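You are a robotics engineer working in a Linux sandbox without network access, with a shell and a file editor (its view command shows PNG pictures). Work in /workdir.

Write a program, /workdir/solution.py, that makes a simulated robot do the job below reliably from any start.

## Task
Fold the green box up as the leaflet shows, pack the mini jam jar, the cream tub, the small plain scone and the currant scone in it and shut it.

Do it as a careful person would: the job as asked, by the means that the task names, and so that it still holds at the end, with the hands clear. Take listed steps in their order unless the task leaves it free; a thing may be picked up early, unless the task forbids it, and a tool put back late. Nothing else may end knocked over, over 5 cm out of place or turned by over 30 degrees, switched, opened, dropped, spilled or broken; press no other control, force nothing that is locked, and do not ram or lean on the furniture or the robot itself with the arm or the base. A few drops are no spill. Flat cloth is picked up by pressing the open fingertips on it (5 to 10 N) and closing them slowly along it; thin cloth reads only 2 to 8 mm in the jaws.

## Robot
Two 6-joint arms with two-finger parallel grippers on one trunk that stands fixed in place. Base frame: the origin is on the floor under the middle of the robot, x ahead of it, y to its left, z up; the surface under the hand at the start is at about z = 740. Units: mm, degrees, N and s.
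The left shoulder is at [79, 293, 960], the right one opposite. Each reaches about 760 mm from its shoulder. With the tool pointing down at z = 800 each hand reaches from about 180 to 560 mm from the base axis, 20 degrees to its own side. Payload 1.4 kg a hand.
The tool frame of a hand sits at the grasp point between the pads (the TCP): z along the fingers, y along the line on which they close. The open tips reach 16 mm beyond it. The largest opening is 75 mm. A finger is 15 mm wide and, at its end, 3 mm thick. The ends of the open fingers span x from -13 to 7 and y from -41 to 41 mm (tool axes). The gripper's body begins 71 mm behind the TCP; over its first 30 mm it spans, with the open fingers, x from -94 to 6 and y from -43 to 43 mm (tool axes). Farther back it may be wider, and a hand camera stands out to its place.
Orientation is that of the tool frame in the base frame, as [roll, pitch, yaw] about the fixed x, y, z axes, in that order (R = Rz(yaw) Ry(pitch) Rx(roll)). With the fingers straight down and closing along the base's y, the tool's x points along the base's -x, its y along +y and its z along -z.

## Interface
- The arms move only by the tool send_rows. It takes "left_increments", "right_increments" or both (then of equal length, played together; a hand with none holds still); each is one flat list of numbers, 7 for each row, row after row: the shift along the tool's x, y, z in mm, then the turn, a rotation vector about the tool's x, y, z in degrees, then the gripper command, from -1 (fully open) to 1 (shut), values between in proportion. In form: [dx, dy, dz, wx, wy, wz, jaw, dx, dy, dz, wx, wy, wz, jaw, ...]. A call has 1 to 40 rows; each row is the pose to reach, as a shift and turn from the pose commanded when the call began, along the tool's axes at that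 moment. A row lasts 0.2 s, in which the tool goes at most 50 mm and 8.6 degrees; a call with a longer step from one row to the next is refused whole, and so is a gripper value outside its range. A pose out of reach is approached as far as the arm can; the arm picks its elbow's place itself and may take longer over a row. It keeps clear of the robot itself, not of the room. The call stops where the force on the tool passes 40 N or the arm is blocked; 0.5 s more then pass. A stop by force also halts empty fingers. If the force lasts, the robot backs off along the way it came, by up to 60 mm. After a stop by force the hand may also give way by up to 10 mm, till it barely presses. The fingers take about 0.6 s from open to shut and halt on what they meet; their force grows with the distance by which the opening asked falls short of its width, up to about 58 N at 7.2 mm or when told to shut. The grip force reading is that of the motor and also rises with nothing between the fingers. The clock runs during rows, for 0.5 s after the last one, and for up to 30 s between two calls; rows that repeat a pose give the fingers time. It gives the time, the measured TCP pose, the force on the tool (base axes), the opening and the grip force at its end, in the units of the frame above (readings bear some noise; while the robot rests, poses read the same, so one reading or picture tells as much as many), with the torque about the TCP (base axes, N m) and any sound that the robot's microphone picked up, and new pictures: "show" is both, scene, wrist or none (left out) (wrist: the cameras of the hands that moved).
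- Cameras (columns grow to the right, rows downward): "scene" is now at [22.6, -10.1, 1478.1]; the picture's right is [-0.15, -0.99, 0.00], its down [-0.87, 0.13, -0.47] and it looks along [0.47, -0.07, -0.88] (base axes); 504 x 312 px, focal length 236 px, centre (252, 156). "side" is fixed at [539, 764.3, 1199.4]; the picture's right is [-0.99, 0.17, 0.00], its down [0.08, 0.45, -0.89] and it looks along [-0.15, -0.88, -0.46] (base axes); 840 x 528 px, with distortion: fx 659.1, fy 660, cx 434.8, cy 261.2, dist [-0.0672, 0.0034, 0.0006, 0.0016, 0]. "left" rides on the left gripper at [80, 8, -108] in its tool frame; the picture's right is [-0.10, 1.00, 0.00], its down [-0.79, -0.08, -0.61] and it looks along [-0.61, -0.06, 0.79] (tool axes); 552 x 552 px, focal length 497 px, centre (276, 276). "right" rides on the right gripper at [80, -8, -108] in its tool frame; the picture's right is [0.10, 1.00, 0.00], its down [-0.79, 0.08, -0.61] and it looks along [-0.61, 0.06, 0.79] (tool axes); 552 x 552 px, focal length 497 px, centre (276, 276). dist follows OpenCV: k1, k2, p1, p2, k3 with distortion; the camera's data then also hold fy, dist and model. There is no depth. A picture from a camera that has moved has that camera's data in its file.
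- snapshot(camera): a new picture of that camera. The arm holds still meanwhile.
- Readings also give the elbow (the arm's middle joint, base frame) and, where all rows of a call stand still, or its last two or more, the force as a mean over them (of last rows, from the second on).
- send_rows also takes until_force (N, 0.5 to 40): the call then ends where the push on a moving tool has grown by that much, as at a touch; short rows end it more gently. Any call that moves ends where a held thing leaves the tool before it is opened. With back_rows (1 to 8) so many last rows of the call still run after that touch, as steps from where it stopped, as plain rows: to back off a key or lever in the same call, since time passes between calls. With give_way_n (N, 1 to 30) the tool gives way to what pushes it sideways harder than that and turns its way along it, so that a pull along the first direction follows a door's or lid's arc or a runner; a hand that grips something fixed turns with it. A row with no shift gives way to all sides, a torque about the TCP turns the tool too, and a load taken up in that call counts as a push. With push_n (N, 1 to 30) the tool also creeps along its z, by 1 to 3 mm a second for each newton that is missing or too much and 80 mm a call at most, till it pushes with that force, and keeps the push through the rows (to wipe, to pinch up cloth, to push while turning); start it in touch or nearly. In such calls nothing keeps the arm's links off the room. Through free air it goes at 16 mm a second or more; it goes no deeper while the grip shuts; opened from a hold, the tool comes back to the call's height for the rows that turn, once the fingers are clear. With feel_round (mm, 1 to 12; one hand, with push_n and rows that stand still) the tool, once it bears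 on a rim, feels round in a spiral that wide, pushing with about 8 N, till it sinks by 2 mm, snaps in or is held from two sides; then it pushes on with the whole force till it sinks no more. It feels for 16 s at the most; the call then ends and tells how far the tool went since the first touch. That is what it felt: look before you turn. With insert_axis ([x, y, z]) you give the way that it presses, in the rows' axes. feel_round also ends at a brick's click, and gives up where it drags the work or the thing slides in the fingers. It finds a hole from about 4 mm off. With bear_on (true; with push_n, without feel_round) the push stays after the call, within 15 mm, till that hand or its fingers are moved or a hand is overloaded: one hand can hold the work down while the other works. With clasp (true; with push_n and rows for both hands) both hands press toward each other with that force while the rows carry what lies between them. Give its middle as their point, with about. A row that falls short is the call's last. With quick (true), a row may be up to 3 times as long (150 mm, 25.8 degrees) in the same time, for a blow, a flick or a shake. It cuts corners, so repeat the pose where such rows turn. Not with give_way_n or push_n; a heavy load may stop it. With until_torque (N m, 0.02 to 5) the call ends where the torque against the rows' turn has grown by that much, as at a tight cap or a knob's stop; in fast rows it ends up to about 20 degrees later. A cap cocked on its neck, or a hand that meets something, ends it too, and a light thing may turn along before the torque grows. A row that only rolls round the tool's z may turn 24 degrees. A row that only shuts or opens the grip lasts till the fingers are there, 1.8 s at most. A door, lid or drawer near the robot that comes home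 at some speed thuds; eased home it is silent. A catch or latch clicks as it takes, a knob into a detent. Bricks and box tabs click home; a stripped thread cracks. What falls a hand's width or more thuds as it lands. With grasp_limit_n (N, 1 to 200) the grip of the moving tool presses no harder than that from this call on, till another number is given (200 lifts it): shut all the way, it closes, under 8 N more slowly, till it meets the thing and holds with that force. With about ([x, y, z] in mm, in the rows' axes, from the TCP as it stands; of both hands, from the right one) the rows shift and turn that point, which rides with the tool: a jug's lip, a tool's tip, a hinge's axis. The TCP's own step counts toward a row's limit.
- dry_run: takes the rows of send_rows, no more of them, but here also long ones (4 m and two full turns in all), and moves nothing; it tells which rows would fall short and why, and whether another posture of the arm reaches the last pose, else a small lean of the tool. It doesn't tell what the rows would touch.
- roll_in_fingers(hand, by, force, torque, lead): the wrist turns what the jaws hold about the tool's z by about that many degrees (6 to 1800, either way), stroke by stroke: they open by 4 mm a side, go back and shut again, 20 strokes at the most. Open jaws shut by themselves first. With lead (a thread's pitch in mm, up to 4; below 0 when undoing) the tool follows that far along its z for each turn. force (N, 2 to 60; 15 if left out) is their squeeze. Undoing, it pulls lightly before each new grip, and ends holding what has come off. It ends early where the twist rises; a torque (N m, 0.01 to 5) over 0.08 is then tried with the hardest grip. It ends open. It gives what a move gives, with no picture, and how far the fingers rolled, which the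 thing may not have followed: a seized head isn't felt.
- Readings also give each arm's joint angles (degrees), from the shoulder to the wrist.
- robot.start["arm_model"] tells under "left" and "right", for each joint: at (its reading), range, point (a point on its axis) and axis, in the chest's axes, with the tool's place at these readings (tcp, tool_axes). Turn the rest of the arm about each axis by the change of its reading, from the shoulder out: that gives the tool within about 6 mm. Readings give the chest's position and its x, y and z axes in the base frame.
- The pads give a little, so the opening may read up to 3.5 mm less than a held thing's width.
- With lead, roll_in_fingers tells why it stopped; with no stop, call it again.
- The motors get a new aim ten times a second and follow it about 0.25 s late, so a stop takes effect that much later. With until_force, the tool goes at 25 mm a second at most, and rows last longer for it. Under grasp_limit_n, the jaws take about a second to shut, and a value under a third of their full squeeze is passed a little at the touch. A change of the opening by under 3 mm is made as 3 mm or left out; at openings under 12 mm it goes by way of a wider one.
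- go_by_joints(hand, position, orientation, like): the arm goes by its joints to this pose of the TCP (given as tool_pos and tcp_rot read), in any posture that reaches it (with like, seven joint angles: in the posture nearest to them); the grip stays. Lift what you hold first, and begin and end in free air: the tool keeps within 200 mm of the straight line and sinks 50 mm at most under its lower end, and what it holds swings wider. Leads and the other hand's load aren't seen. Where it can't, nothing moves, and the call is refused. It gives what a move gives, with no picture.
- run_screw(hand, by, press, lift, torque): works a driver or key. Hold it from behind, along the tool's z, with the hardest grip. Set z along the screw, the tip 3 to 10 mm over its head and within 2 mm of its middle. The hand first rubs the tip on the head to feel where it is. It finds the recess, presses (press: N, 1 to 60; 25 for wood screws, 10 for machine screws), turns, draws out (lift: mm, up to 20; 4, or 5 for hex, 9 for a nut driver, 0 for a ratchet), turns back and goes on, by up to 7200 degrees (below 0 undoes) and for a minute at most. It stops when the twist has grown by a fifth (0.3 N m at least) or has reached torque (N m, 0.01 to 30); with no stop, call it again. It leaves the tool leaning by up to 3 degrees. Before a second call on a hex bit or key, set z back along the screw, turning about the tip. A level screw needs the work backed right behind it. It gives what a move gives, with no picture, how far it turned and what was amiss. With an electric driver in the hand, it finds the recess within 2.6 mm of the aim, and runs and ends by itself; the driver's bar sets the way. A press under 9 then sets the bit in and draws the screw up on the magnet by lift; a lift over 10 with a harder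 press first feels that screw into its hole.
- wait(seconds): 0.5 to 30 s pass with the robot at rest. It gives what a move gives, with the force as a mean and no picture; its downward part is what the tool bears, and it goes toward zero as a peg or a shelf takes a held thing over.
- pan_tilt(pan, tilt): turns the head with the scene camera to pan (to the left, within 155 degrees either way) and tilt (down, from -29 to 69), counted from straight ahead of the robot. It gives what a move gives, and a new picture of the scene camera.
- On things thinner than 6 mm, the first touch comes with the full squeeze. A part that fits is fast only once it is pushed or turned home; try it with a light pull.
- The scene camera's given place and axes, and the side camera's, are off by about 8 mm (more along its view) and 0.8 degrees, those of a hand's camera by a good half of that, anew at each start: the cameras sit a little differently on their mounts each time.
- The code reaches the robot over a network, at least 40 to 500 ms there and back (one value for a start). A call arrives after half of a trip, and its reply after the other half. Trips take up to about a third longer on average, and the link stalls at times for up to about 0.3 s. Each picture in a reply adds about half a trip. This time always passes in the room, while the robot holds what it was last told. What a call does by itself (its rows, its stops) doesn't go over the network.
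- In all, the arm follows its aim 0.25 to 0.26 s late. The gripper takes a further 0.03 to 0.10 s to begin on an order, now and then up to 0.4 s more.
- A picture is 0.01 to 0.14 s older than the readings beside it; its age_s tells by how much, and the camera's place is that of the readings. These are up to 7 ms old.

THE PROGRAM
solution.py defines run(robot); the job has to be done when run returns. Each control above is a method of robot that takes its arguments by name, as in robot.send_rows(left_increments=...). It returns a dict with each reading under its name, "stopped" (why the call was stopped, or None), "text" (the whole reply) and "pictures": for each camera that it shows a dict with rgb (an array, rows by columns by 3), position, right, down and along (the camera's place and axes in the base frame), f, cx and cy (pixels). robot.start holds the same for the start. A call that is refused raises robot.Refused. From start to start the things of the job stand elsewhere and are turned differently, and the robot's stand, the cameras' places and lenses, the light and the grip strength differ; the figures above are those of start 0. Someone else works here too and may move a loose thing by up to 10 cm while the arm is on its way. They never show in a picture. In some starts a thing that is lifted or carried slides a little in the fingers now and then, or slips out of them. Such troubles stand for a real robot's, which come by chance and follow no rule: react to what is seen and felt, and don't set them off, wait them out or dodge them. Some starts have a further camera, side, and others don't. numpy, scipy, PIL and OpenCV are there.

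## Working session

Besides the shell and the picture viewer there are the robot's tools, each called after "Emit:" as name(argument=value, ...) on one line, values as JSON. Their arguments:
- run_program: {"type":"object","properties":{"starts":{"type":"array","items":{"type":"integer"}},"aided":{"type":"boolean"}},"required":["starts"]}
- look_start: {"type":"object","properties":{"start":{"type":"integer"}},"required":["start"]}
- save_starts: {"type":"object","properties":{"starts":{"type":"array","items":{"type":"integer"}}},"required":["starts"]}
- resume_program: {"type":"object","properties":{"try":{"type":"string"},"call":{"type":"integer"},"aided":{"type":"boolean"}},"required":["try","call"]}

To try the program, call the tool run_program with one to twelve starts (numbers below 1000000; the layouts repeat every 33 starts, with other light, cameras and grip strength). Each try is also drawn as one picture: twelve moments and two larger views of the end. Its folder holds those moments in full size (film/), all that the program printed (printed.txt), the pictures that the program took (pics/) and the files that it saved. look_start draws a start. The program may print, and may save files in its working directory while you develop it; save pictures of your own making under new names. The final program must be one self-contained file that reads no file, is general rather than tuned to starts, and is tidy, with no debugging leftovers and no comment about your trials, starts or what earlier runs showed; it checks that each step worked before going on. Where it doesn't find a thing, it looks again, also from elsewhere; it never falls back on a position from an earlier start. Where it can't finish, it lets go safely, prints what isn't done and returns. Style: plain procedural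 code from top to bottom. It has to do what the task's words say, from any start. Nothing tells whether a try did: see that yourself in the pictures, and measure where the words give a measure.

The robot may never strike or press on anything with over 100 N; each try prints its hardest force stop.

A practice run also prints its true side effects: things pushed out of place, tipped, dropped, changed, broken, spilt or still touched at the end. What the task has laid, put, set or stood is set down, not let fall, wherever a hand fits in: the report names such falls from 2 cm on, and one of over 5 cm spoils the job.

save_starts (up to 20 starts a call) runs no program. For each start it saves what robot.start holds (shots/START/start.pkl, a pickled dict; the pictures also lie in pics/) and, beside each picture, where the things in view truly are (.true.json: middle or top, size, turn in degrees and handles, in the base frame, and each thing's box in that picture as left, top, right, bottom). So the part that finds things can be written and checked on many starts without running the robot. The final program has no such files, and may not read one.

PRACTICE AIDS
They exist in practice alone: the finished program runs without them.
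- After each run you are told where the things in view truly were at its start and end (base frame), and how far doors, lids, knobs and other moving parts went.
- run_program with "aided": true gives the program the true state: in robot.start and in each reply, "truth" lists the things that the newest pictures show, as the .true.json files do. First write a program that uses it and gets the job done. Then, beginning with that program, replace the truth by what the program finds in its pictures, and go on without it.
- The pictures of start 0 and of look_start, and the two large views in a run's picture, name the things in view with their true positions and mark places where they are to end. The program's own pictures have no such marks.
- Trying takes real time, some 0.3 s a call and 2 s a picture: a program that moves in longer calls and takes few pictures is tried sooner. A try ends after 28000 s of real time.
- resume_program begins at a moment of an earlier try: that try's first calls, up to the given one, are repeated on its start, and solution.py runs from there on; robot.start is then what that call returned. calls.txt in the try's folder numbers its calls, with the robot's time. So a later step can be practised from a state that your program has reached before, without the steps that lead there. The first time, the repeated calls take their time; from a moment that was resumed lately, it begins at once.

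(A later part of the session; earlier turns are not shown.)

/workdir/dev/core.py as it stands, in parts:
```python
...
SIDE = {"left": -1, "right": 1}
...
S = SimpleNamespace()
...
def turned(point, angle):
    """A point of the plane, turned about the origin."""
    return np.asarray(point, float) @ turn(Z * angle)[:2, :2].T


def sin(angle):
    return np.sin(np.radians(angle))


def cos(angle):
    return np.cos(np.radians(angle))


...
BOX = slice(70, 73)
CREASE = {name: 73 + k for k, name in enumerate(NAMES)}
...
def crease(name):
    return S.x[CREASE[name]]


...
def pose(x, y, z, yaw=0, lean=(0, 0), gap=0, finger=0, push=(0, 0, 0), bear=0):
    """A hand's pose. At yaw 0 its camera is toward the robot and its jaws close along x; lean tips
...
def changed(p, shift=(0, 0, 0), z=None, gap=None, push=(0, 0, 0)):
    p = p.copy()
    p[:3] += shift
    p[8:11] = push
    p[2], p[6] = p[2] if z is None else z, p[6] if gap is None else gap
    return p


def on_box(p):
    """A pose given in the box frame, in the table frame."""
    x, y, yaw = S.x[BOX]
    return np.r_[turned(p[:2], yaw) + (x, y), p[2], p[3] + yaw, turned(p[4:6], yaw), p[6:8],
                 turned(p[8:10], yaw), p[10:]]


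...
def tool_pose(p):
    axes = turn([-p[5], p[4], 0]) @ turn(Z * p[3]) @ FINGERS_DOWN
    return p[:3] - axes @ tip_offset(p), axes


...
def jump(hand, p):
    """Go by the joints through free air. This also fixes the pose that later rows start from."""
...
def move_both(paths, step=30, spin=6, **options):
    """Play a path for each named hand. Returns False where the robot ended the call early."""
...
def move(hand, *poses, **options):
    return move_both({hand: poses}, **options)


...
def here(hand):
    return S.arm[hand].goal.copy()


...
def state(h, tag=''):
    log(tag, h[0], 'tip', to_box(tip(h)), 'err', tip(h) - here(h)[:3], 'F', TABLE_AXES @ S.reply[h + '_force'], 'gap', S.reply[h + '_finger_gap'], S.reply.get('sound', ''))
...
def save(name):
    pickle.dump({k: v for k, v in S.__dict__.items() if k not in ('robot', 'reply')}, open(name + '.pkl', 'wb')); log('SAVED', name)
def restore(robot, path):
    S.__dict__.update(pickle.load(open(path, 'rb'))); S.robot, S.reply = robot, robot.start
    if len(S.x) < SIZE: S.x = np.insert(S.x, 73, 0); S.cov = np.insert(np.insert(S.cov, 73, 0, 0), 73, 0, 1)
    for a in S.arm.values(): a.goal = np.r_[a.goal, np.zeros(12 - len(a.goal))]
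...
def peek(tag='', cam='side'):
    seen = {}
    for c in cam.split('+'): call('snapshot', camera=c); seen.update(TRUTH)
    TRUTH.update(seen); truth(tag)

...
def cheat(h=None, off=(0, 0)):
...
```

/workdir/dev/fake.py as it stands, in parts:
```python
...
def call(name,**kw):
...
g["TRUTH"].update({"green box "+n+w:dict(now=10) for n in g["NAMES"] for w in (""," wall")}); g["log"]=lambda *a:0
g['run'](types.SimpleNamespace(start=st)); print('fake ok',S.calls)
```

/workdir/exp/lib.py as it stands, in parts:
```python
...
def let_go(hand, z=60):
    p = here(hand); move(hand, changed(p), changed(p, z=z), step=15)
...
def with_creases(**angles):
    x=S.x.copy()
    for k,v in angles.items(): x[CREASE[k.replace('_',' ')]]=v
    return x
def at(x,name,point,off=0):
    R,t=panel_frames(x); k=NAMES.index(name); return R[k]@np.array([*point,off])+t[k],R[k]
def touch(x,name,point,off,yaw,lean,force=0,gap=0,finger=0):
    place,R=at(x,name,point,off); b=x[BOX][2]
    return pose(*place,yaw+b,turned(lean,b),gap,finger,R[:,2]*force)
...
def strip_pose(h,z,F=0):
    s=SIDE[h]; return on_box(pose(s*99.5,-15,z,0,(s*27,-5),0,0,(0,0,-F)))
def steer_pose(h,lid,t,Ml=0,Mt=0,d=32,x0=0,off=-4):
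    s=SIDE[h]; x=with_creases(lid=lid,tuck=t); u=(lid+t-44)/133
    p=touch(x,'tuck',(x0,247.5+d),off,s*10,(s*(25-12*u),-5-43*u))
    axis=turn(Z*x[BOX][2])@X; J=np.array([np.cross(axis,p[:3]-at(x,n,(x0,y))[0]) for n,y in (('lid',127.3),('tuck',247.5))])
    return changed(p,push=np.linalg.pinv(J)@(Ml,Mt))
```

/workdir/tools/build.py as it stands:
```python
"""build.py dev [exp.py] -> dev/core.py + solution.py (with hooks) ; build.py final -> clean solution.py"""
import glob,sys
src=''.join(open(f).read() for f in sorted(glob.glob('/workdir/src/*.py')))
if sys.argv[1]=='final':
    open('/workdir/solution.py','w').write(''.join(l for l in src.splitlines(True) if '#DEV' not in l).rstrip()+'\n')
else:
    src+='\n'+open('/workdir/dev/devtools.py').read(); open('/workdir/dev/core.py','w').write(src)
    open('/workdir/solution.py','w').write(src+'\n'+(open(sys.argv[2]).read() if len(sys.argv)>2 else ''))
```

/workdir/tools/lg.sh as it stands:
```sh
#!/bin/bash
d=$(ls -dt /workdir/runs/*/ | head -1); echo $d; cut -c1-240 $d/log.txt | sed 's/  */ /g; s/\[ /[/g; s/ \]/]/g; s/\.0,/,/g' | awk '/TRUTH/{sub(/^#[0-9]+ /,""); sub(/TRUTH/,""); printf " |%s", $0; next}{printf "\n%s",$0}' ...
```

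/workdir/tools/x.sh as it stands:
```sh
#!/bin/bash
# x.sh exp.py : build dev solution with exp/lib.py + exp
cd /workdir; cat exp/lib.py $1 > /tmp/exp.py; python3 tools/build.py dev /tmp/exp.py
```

```bash
cd /workdir; tools/lg.sh | sed -E 's/ (l|r)(BaEa|FrEa|In|Ou|To)=[0-9]+//g'
```

```text
/workdir/runs/062_start2/
 |cheat  lWi=98 rWi=99 Tu=44 (-9, 382, 741, -1, 0)
#427 strip l tip [-102.1 -13.9 69.] err [-2.5 1.2 -0.] F [-0.4 0. 21.1] gap 0.0  | Fr=90 lWi=98 rWi=99 (-9, 382, 741, -1, 0)
#429 on r tip [-0.5 43.2 212.2] err [-0.4 1.1 -1.1] F [4.1 -7.5 -2.3] gap 0.0  | Ba=90 Fr=90 lWi=98 Li=2 rWi=99 Tu=49 (-9, 382, 741, -1, 0)
#431 (6, 60) r tip [5.6 31. 195.2] err [5.8 9.6 -8.3] F [-0.4 5.2 3.3] gap 0.0  | Ba=91 Fr=90 lWi=98 Li=12 rWi=99 Tu=52 (-9, 382, 741, -1, 0)
#434 (12, 85) r tip [6.2 14. 184.2] err [6.3 9.6 -0.7] F [-1.4 3.3 5.5] gap 0.0  | Ba=91 Fr=90 lWi=98 Li=19 rWi=99 Tu=66 (-9, 382, 741, -1, 0)
#437 (25, 105) r tip [7.1 -14.9 159.4] err [7.1 1.4 0.6] F [-1.1 -0.6 5.8] gap 0.0  | Ba=91 Fr=90 lWi=98 Li=36 rWi=99 Tu=78 (-9, 382, 741, -1, 0)
#440 (45, 113) r tip [6.9 -38.7 125.9] err [6.9 0.4 1.8] F [-0.2 -2.5 5.3] gap 0.0  | Ba=90 Fr=90 lWi=98 Li=57 rWi=99 Tu=76 (-9, 382, 741, -1, 0)
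#443 (57, 113) r tip [6.7 -49.2 99.3] err [6.7 -0.5 -2.6] F [0.2 -4.5 5.2] gap 0.0  | Fr=90 lWi=98 Li=72 rWi=99 Tu=66 (-9, 383, 741, -1, 0)
#446 (62, 112) r tip [6. -50.2 96.7] err [6.1 1.6 4.4] F [1.1 -1.5 15.4] gap 0.0  | Fr=90 lWi=98 Li=73 rWi=99 Tu=65 (-9, 383, 741, -1, 0)
#449 (68, 109) r tip [2. -52.1 99.4] err [2.1 3.5 18.8] F [5.2 -1.3 24.5] gap 0.0  | Fr=90 lWi=98 Li=72 rWi=99 Tu=62 (-9, 383, 741, -1, 0)
#452 STOP None ["right hand out of reach, approached as far as the arm can: row 1 (row 1: the arm would meet the robot's body; short by 11.0 mm and 3.0 degrees)"] |left  Fr=90 lWi=98 Li=71 rWi=99 Tu=61 (-9, 383, 741, 0, 0)
#454 SAVED l
#456 (78, 3) r tip [2.1 -56.9 71.8] err [1.7 -21.2 -19.2] F [-0.5 -2.2 5.2] gap 0.0  | Ba=89 Fr=90 lWi=98 Li=87 rWi=99 Tu=49 (-9, 383, 741, 0, 0)
#459 (90, 5) r tip [2.5 -57.3 69.1] err [2.2 -18.8 -1.2] F [0.4 -2.9 17.9] gap 0.0  | Fr=91 lWi=98 Li=87 rWi=99 Tu=48 (-9, 383, 741, 0, 0)
#462 (90, 10) r tip [2.4 -57.6 68.] err [2. -19.1 -2.3] F [1. -4.6 20.5] gap 0.0  | Fr=91 lWi=98 Li=87 rWi=99 Tu=48 (-9, 384, 741, 0, 0) |free  Fr=91 lWi=98 Li=54 rWi=99 Tu=48 (-8, 384, 741, 0, 0) |free  Fr=91 lWi=98 Li=54 rWi=99 Tu=48 (-8, 384, 741, 0, 0)
#471 SAVED m
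```

```bash
cd /workdir
cat >> exp/lib.py <<'E'
def edge_pose(h,lid,t,F=0,phi=10,x0=0,back=0):
    s=SIDE[h]; x=with_creases(lid=lid,tuck=t); L=np.interp(t,(45,100),(18,48))
    p=on_box(pose(0,0,0,0,(s*8,-L),0,0,(0,F*cos(phi),-F*sin(phi)),13))
    p[:3]=at(x,'tuck',(x0,307.8),-1.5)[0]-tool_pose(p)[1]@(-18.6,0,-12.8)+np.r_[turned((0,-back),x[BOX][2]),0]; return p
def lid_pose(h,lid,F=0,r=35,off=-3,x0=12):
    s=SIDE[h]; p=touch(with_creases(lid=lid),'lid',(s*x0,127.3+r),off,0,(s*38,0),F); return p
E
cat > exp/e8.py <<'E'
def run(robot):
    restore(robot,'/workdir/runs/062_start2/m.pkl'); h='right'; g='left'
    jump(h,on_box(pose(120,-110,190,0,(10,-20))))
    cheat(); S.x[CREASE['back']]=90; l0,t0=crease('lid'),crease('tuck')
    E=lambda *a,**k: edge_pose(h,*a,**k); Lp=lambda *a,**k: lid_pose(g,*a,**k)
    move(g,changed(Lp(l0),(-60,0,80)),Lp(l0,off=-20),Lp(l0),step=20); state(g,'lid')
    move(h,changed(E(l0,t0,back=25),(0,0,30)),E(l0,t0,back=15),E(l0,t0),step=15); state(h,'edge'); peek('','side+scene')
    for l,t,F,phi,FL in ((53,58,3,22,2.5),(51,72,3.2,15,4),(49,88,3.4,10,4.5),(47,102,3.6,5,4.5),(46,114,4,0,4.5)):
        move_both({h:[E(l,t,F,phi)],g:[Lp(l,FL)]},step=8); state(h,(l,t)); state(g); peek('','side+scene')
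    for l,FL in ((54,8),(62,11),(72,13)):
        move(g,Lp(l,FL),step=6); state(h,l); state(g); peek('','side+scene')
    p=here(h); move(h,changed(p),changed(p,(0,-30,10)),changed(p,(60,-40,70)),step=15); peek('left','side+scene'); save('l')
    move(g,Lp(90,14),step=8); peek('','side+scene'); move(g,Lp(90),Lp(80,off=-25),Lp(85,r=95,off=-25),Lp(90,r=95),Lp(90,10,r=95),step=12); state(g); peek('','side+scene')
    let_go(g,150); peek('free','side+scene'); call('wait',seconds=5); peek('free','side+scene'); save('m')
E
tools/x.sh exp/e8.py; sed -i "s/g\['run'\](types/g['expect_crease']=g['expect_crease']; g['cheat']=lambda *a,**k:[S.x.__setitem__(g['CREASE'][n],v) for n,v in eval(os.environ.get('C','{}')).items()]\ng['run'](types/" dev/fake.py; C="dict(lid=54,tuck=48)" python3 dev/fake.py
```

```text
PLATFORM 480 [151, 0]
PLATFORM 483 [151, -15]
PLATFORM 486 [152, -3]
PLATFORM 489 [152, 12]
PLATFORM 492 [138, 12]
PLATFORM 495 [127, 12]
PLATFORM 498 [122, 12]
fake ok 515
```

```bash
cd /workdir; python3 - <<'E'
s=open('/workdir/exp/e8.py').read()
s=s.replace("    jump(h,on_box(pose(120,-110,190,0,(10,-20))))\n","""    jump(h,on_box(pose(120,-90,190,0,(10,-20))))
    B=lambda y,z: on_box(pose(0,y,z,90,(30,-25)))
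    move(h,changed(B(-110,40),(120,0,60)),changed(B(-100,35),(60,0,0)),B(-90,30),B(-36,30),B(-80,30),changed(B(-85,35),(90,0,20)),on_box(pose(120,-70,190,0,(10,-20))),step=20); S.x[BOX][1]+=30; save('n')
""")
open('/workdir/exp/e8.py','w').write(s)
E
sed -i 's/L=np.interp(t,(45,100),(18,48))/L=np.interp(t,(45,75,105),(18,28,48))/' exp/lib.py; tools/x.sh exp/e8.py;  C="dict(lid=54,tuck=48)" python3 dev/fake.py
```

```text
fake ok 517
```

Emit:
resume_program(try="062_start2", call=471, aided=true)

```text
start 2: the program ran to its end; ended at 790 s after 48 calls; force stops 0; side effects: tea box flap is still touched; picture: runs/063_start2/film.png
truly, at the start (base frame, mm): green box middle [388.0, -44.0, 742.0], turned -90.0 degrees; mini jam jar middle [568.0, -282.0, 761.0], turned -25.0 degrees; green box inside top [392.0, -44.0, 743.0], turned -90.0 degrees; cream tub middle [515.0, -431.0, 757.0], turned -10.0 degrees; small plain scone middle [658.0, 192.0, 758.0], turned 87.0 degrees; currant scone middle [363.0, 282.0, 758.0], turned 44.0 degrees; green box right front ear middle [295.0, -171.0, 742.0], turned to -0.0 degrees (shut 90.0, open 0.0); green box left front ear middle [295.0, 84.0, 742.0], turned to -0.0 degrees (shut 90.0, open 0.0); green box right outer wall middle [389.0, -180.0, 742.0], turned to 0.0 degrees (shut 90.0, open 0.0); green box right wall top middle [389.0, -216.0, 742.0], turned to -0.0 degrees (shut 90.0, open 0.0); green box right inner wall middle [389.0, -252.0, 742.0], turned to -0.0 degrees (shut 90.0, open 0.0); green box front wall middle [294.0, -44.0, 742.0], turned to -0.0 degrees (shut 90.0, open 0.0); green box left outer wall middle [388.0, 93.0, 742.0], turned to 0.0 degrees (shut 90.0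, open 0.0); green box right back ear middle [482.0, -171.0, 742.0], turned to -0.0 degrees (shut 90.0, open 0.0); green box left wall top middle [388.0, 129.0, 742.0], turned to -0.0 degrees (shut 90.0, open 0.0); green box left inner wall middle [388.0, 165.0, 742.0], turned to -0.0 degrees (shut 90.0, open 0.0)
truly, at the end (base frame, mm): green box middle [414.0, 15.0, 741.0], turned -76.0 degrees; mini jam jar middle [579.0, -227.0, 761.0], turned -31.0 degrees; cream tub middle [515.0, -431.0, 757.0], turned -10.0 degrees; small plain scone middle [658.0, 192.0, 758.0], turned 87.0 degrees; currant scone middle [554.0, 257.0, 758.0], turned 42.0 degrees; green box tuck flap middle [334.0, -5.0, 821.0], turned to 41.7 degrees (shut 90.0, open 0.0); green box front wall middle [355.0, 0.0, 774.0], turned to 90.7 degrees (shut 90.0, open 0.0); green box lid middle [416.0, 16.0, 821.0], turned to 75.7 degrees (shut 90.0, open 0.0); green box left front ear middle [357.0, 104.0, 773.0], turned to 89.8 degrees (shut 90.0, open 0.0); green box left lid wing middle [388.0, 100.0, 798.0], turned to 97.8 degrees (shut 90.0, open 0.0); green box left wall top middle [389.0, 112.0, 808.0], turned to 81.0 degrees (shut 90.0, open 0.0); green box right lid wing middle [432.0, -71.0, 798.0], turned to 98.7 degrees (shut 90.0, open 0.0); green box left outer wall middle [389.0, 116.0, 775.0], turned to 89.7 degrees (shut 90.0, open 0.0); green box right wall top middle [439.0, -82.0, 808.0], turned to 80.8 degrees (shut 90.0, open 0.0); green box right inner wall middle [438.0, -78.0, 776.0], turned to 98.5 degrees (shut 90.0, open 0.0); green box right outer wall middle [440.0, -85.0, 775.0], turned to 89.7 degrees (shut 90.0, open 0.0)
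truly, parts that move: green box right front ear turns from 90 (shut) to 0 (open) degrees: -0 at the start, -0 to 89.6 on the way, 89.6 at the end; green box left front ear turns from 90 (shut) to 0 (open) degrees: -0 at the start, -0 to 90.1 on the way, 89.8 at the end; green box right outer wall turns from 90 (shut) to 0 (open) degrees: 0 at the start, 0 to 89.7 on the way, 89.7 at the end; green box right wall top turns from 90 (shut) to 0 (open) degrees: -0 at the start, -0 to 80.8 on the way, 80.8 at the end; green box right inner wall turns from 90 (shut) to 0 (open) degrees: -0 at the start, -0 to 98.6 on the way, 98.5 at the end; green box front wall turns from 90 (shut) to 0 (open) degrees: -0 at the start, -0 to 91.2 on the way, 90.7 at the end; green box left outer wall turns from 90 (shut) to 0 (open) degrees: 0 at the start, 0 to 90.4 on the way, 89.7 at the end; green box right back ear turns from 90 (shut) to 0 (open) degrees: -0 at the start, -0 to -0 on the way, -0 at the end
```

```bash
cd /workdir; tools/lg.sh | sed -E 's/ (l|r)(BaEa|FrEa|In|Ou|To)=[0-9]+//g'
```

```text
/workdir/runs/063_start2/
#474 SAVED n |cheat  Fr=91 lWi=98 Li=49 rWi=99 Tu=47 (-7, 413, 741, 1, 0)
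#477 lid l tip [-11.6 39. 92.4] err [0.3 2.1 0.] F [-1.4 0.8 -0.1] gap 0.0 
#478 edge r tip [-0.3 -105.6 120.6] err [1.9 -2.4 -1.7] F [2. -2.7 -0.3] gap 0.0  | Ba=90 Fr=91 lWi=98 Li=56 rWi=99 Tu=47 (-7, 408, 741, 1, 0)
#481 (53, 58) r tip [-1.6 -89.5 102.3] err [0.4 14.2 1.6] F [0.1 0.5 2.6] gap 0.0 
#481 l tip [-13. 29.2 87.9] err [-0.9 -6.2 -2.8] F [0.5 1.1 2.5] gap 0.0  | Ba=91 Fr=91 lWi=98 Li=65 rWi=99 Tu=47 (-8, 405, 741, 2, 0)
#484 (51, 72) r tip [-2.8 -79.3 96.2] err [-0.7 14.8 4.5] F [-0.4 -0.3 1.4] gap 0.0 
#484 l tip [-15.2 22.1 83.7] err [-3. -14.2 -8.] F [-0.9 0.6 2.2] gap 0.0  | Ba=91 Fr=91 lWi=98 Li=71 rWi=99 Tu=47 (-10, 400, 741, 3, 0)
#487 (49, 88) r tip [-3.3 -69.3 86.3] err [-1. 9.5 4.4] F [-0.4 0.2 2.] gap 0.0 
#487 l tip [-16.3 20.3 81.6] err [-4. -16.9 -10.9] F [-1.3 -2.2 1.1] gap 0.0  | Ba=91 Fr=91 lWi=98 Li=76 rWi=99 Tu=49 (-11, 407, 741, 3, 0)
#490 (47, 102) r tip [-2.6 -52.2 82.2] err [-0.2 10.3 5.9] F [0.2 -0.2 2.5] gap 0.0 
#490 l tip [-16.2 20. 81.1] err [-3.8 -18. -12.2] F [-2. -3.5 0.9] gap 0.0  | Ba=91 Fr=91 lWi=98 Li=79 rWi=99 Tu=50 (-13, 420, 741, 6, 0)
#493 (46, 114) r tip [-2.1 -36.5 80.7] err [0.3 13.5 8.3] F [1.9 -3. 1.1] gap 0.0 
#493 l tip [-15.7 20.6 81.2] err [-3.4 -17.9 -12.5] F [0. -0.3 0.6] gap 0.0  | Ba=91 Fr=91 lWi=98 Li=81 rWi=99 Tu=50 (-14, 434, 741, 7, 0)
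#496 54 r tip [-2.5 -33.1 83.3] err [-0.2 16.9 10.9] F [2.8 -1.8 0.4] gap 0.0 
#496 l tip [-19.6 8.6 73.4] err [-7.1 -26.5 -16.9] F [0.8 4.5 4.6] gap 0.0  | Ba=91 Fr=91 lWi=98 Li=87 rWi=99 Tu=45 (-17, 423, 741, 7, 0)
#499 62 r tip [-2.6 -32.8 83.4] err [-0.3 17.2 11.] F [2.5 -1.5 0.6] gap 0.0 
#499 l tip [-20.6 8. 71.5] err [-8.2 -24.1 -14.8] F [-1.4 5.9 10.2] gap 0.0  | Ba=91 Fr=91 lWi=98 Li=87 rWi=99 Tu=40 (-17, 423, 741, 7, 0)
#502 72 r tip [-2.7 -32.6 83.5] err [-0.4 17.4 11.1] F [1.7 -1.5 1.] gap 0.0 
#502 l tip [-19.7 8. 70.7] err [-7.3 -21.3 -10.2] F [-0.6 4.4 14.3] gap 0.0  | Ba=91 Fr=91 lWi=98 Li=87 rWi=99 Tu=39 (-17, 423, 741, 7, 0)
#505 STOP None ["right hand out of reach, approached as far as the arm can: row 5 (row 5: the arm would meet the robot's body; short by 13.0 mm and 1.0 degrees)"] |left  Ba=91 Fr=91 lWi=98 Li=87 rWi=99 Tu=39 (-17, 423, 741, 7, 0)
#507 SAVED l | Ba=91 Fr=91 lWi=98 Li=87 rWi=99 Tu=37 (-17, 423, 741, 7, 0)
#511 l tip [-12.2 -30.2 71.] err [-0.2 3.3 0.7] F [0. 0.2 11.3] gap 0.0  | Ba=91 Fr=91 lWi=98 Li=87 rWi=99 Tu=38 (-16, 416, 741, 14, 0) |free  Fr=91 lWi=98 Li=76 rWi=99 Tu=42 (-15, 414, 741, 14, 0) |free  Fr=91 lWi=98 Li=76 rWi=99 Tu=42 (-15, 414, 741, 14, 0)
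#519 SAVED m
```

```bash
cd /workdir
cat >> exp/lib.py <<'E'
def edge_pose(h,lid,t,F=0,back=0,over=22):
    s=SIDE[h]; x=with_creases(lid=lid,tuck=t); edge=at(x,'tuck',(0,307.8),-1.5)[0]; way=at(x,'lid',(0,127.3))[0]-edge; way/=np.linalg.norm(way)
    p=on_box(pose(0,0,0,0,(s*22,-max(lid+t-128,0)),0,0,bear=15))
    p[:3]=edge-tool_pose(p)[1]@(-6-over*.7,0,-over*.7)-way*back; return changed(p,push=way*F)
E
cat > exp/e8.py <<'E'
def run(robot):
    restore(robot,'/workdir/runs/061_start2/k.pkl'); h='right'; g='left'
    cheat(); S.x[CREASE['back']]=90
    move(g,changed(strip_pose(g,150),(-60,-30,0)),strip_pose(g,90),strip_pose(g,74),step=25); move(g,strip_pose(g,68),strip_pose(g,69,8),strip_pose(g,69,18),step=8); state(g,'strip')
    E=lambda *a,**k: edge_pose(h,*a,**k)
    move(h,changed(E(5,44,back=15),(90,-50,-10)),changed(E(5,44,back=15),(0,-25,0)),E(0,44,back=8),E(0,44),step=25); state(h,'on'); peek()
    for a in ((14,50,1.5),(20,70,2.2),(20,95,2.5),(20,117,3.5),(20,117,5)):
        move(h,E(*a),step=10); state(h,a[:2]); peek('','side+scene')
    move(h,E(20,100,1),E(15,62),E(15,55,back=15),step=15); cheat(); save('l'); l0,t0=crease('lid'),crease('tuck')
    P=lambda l,t,k=1,**kw: steer_pose(h,l,t,k*(56+.8*l-45*sin(l)),k*1.9*min(20+t-t0,28+.4*t),d=40,**kw)
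    move(h,P(l0,t0,0,off=-25),P(l0,t0,0),step=15); state(h,'face'); peek()
    for a in ((l0+5,78),(22,92),(30,105),(45,114,1.2),(57,114,1.2),(62,112,1.2),(66,109)):
        move(h,P(*a),step=8); state(h,a[:2]); peek('','side+scene')
    p=here(h); move(h,changed(p),changed(p,(0,-15,10)),changed(p,(40,-15,70)),step=15); peek('left','side+scene'); save('m')
    T=lambda lid,F=0,off=-3: touch(with_creases(lid=lid),'lid',(0,127.3+95),off,10,(12,-10),F)
    move(h,T(62,0,-25),T(68),step=20)
    for a in ((78,1.5),(90,3),(90,8)):
        move(h,T(*a),step=10); state(h,a); peek('','side+scene')
    move(h,T(90),changed(T(90),(60,-20,90)),step=20); let_go(g,150); peek('free','side+scene'); call('wait',seconds=5); peek('free','side+scene'); save('n')
E
tools/x.sh exp/e8.py;  C="dict(lid=6,tuck=62)" python3 dev/fake.py
```

```text
PLATFORM 458 [62, 14]
PLATFORM 461 [62, 11]
PLATFORM 464 [62, 7]
fake ok 486
```

```bash
cd /workdir; ls; ls runs | tail -5; cat exp/e8.py; wc -l src/*.py exp/lib.py
```

```text
dev
exp
pics
runs
shots
solution.py
src
start0
tools
view
059_start2
060_start2
061_start2
062_start2
063_start2
def run(robot):
    restore(robot,'/workdir/runs/061_start2/k.pkl'); h='right'; g='left'
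    cheat(); S.x[CREASE['back']]=90
    move(g,changed(strip_pose(g,150),(-60,-30,0)),strip_pose(g,90),strip_pose(g,74),step=25); move(g,strip_pose(g,68),strip_pose(g,69,8),strip_pose(g,69,18),step=8); state(g,'strip')
    E=lambda *a,**k: edge_pose(h,*a,**k)
    move(h,changed(E(5,44,back=15),(90,-50,-10)),changed(E(5,44,back=15),(0,-25,0)),E(0,44,back=8),E(0,44),step=25); state(h,'on'); peek()
    for a in ((14,50,1.5),(20,70,2.2),(20,95,2.5),(20,117,3.5),(20,117,5)):
        move(h,E(*a),step=10); state(h,a[:2]); peek('','side+scene')
    move(h,E(20,100,1),E(15,62),E(15,55,back=15),step=15); cheat(); save('l'); l0,t0=crease('lid'),crease('tuck')
    P=lambda l,t,k=1,**kw: steer_pose(h,l,t,k*(56+.8*l-45*sin(l)),k*1.9*min(20+t-t0,28+.4*t),d=40,**kw)
    move(h,P(l0,t0,0,off=-25),P(l0,t0,0),step=15); state(h,'face'); peek()
    for a in ((l0+5,78),(22,92),(30,105),(45,114,1.2),(57,114,1.2),(62,112,1.2),(66,109)):
        move(h,P(*a),step=8); state(h,a[:2]); peek('','side+scene')
    p=here(h); move(h,changed(p),changed(p,(0,-15,10)),changed(p,(40,-15,70)),step=15); peek('left','side+scene'); save('m')
    T=lambda lid,F=0,off=-3: touch(with_creases(lid=lid),'lid',(0,127.3+95),off,10,(12,-10),F)
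    move(h,T(62,0,-25),T(68),step=20)
    for a in ((78,1.5),(90,3),(90,8)):
        move(h,T(*a),step=10); state(h,a); peek('','side+scene')
    move(h,T(90),changed(T(90),(60,-20,90)),step=20); let_go(g,150); peek('free','side+scene'); call('wait',seconds=5); peek('free','side+scene'); save('n')
   53 src/a_base.py
  212 src/b_model.py
  199 src/c_move.py
  239 src/d_see.py
  173 exp/lib.py
  876 total
```

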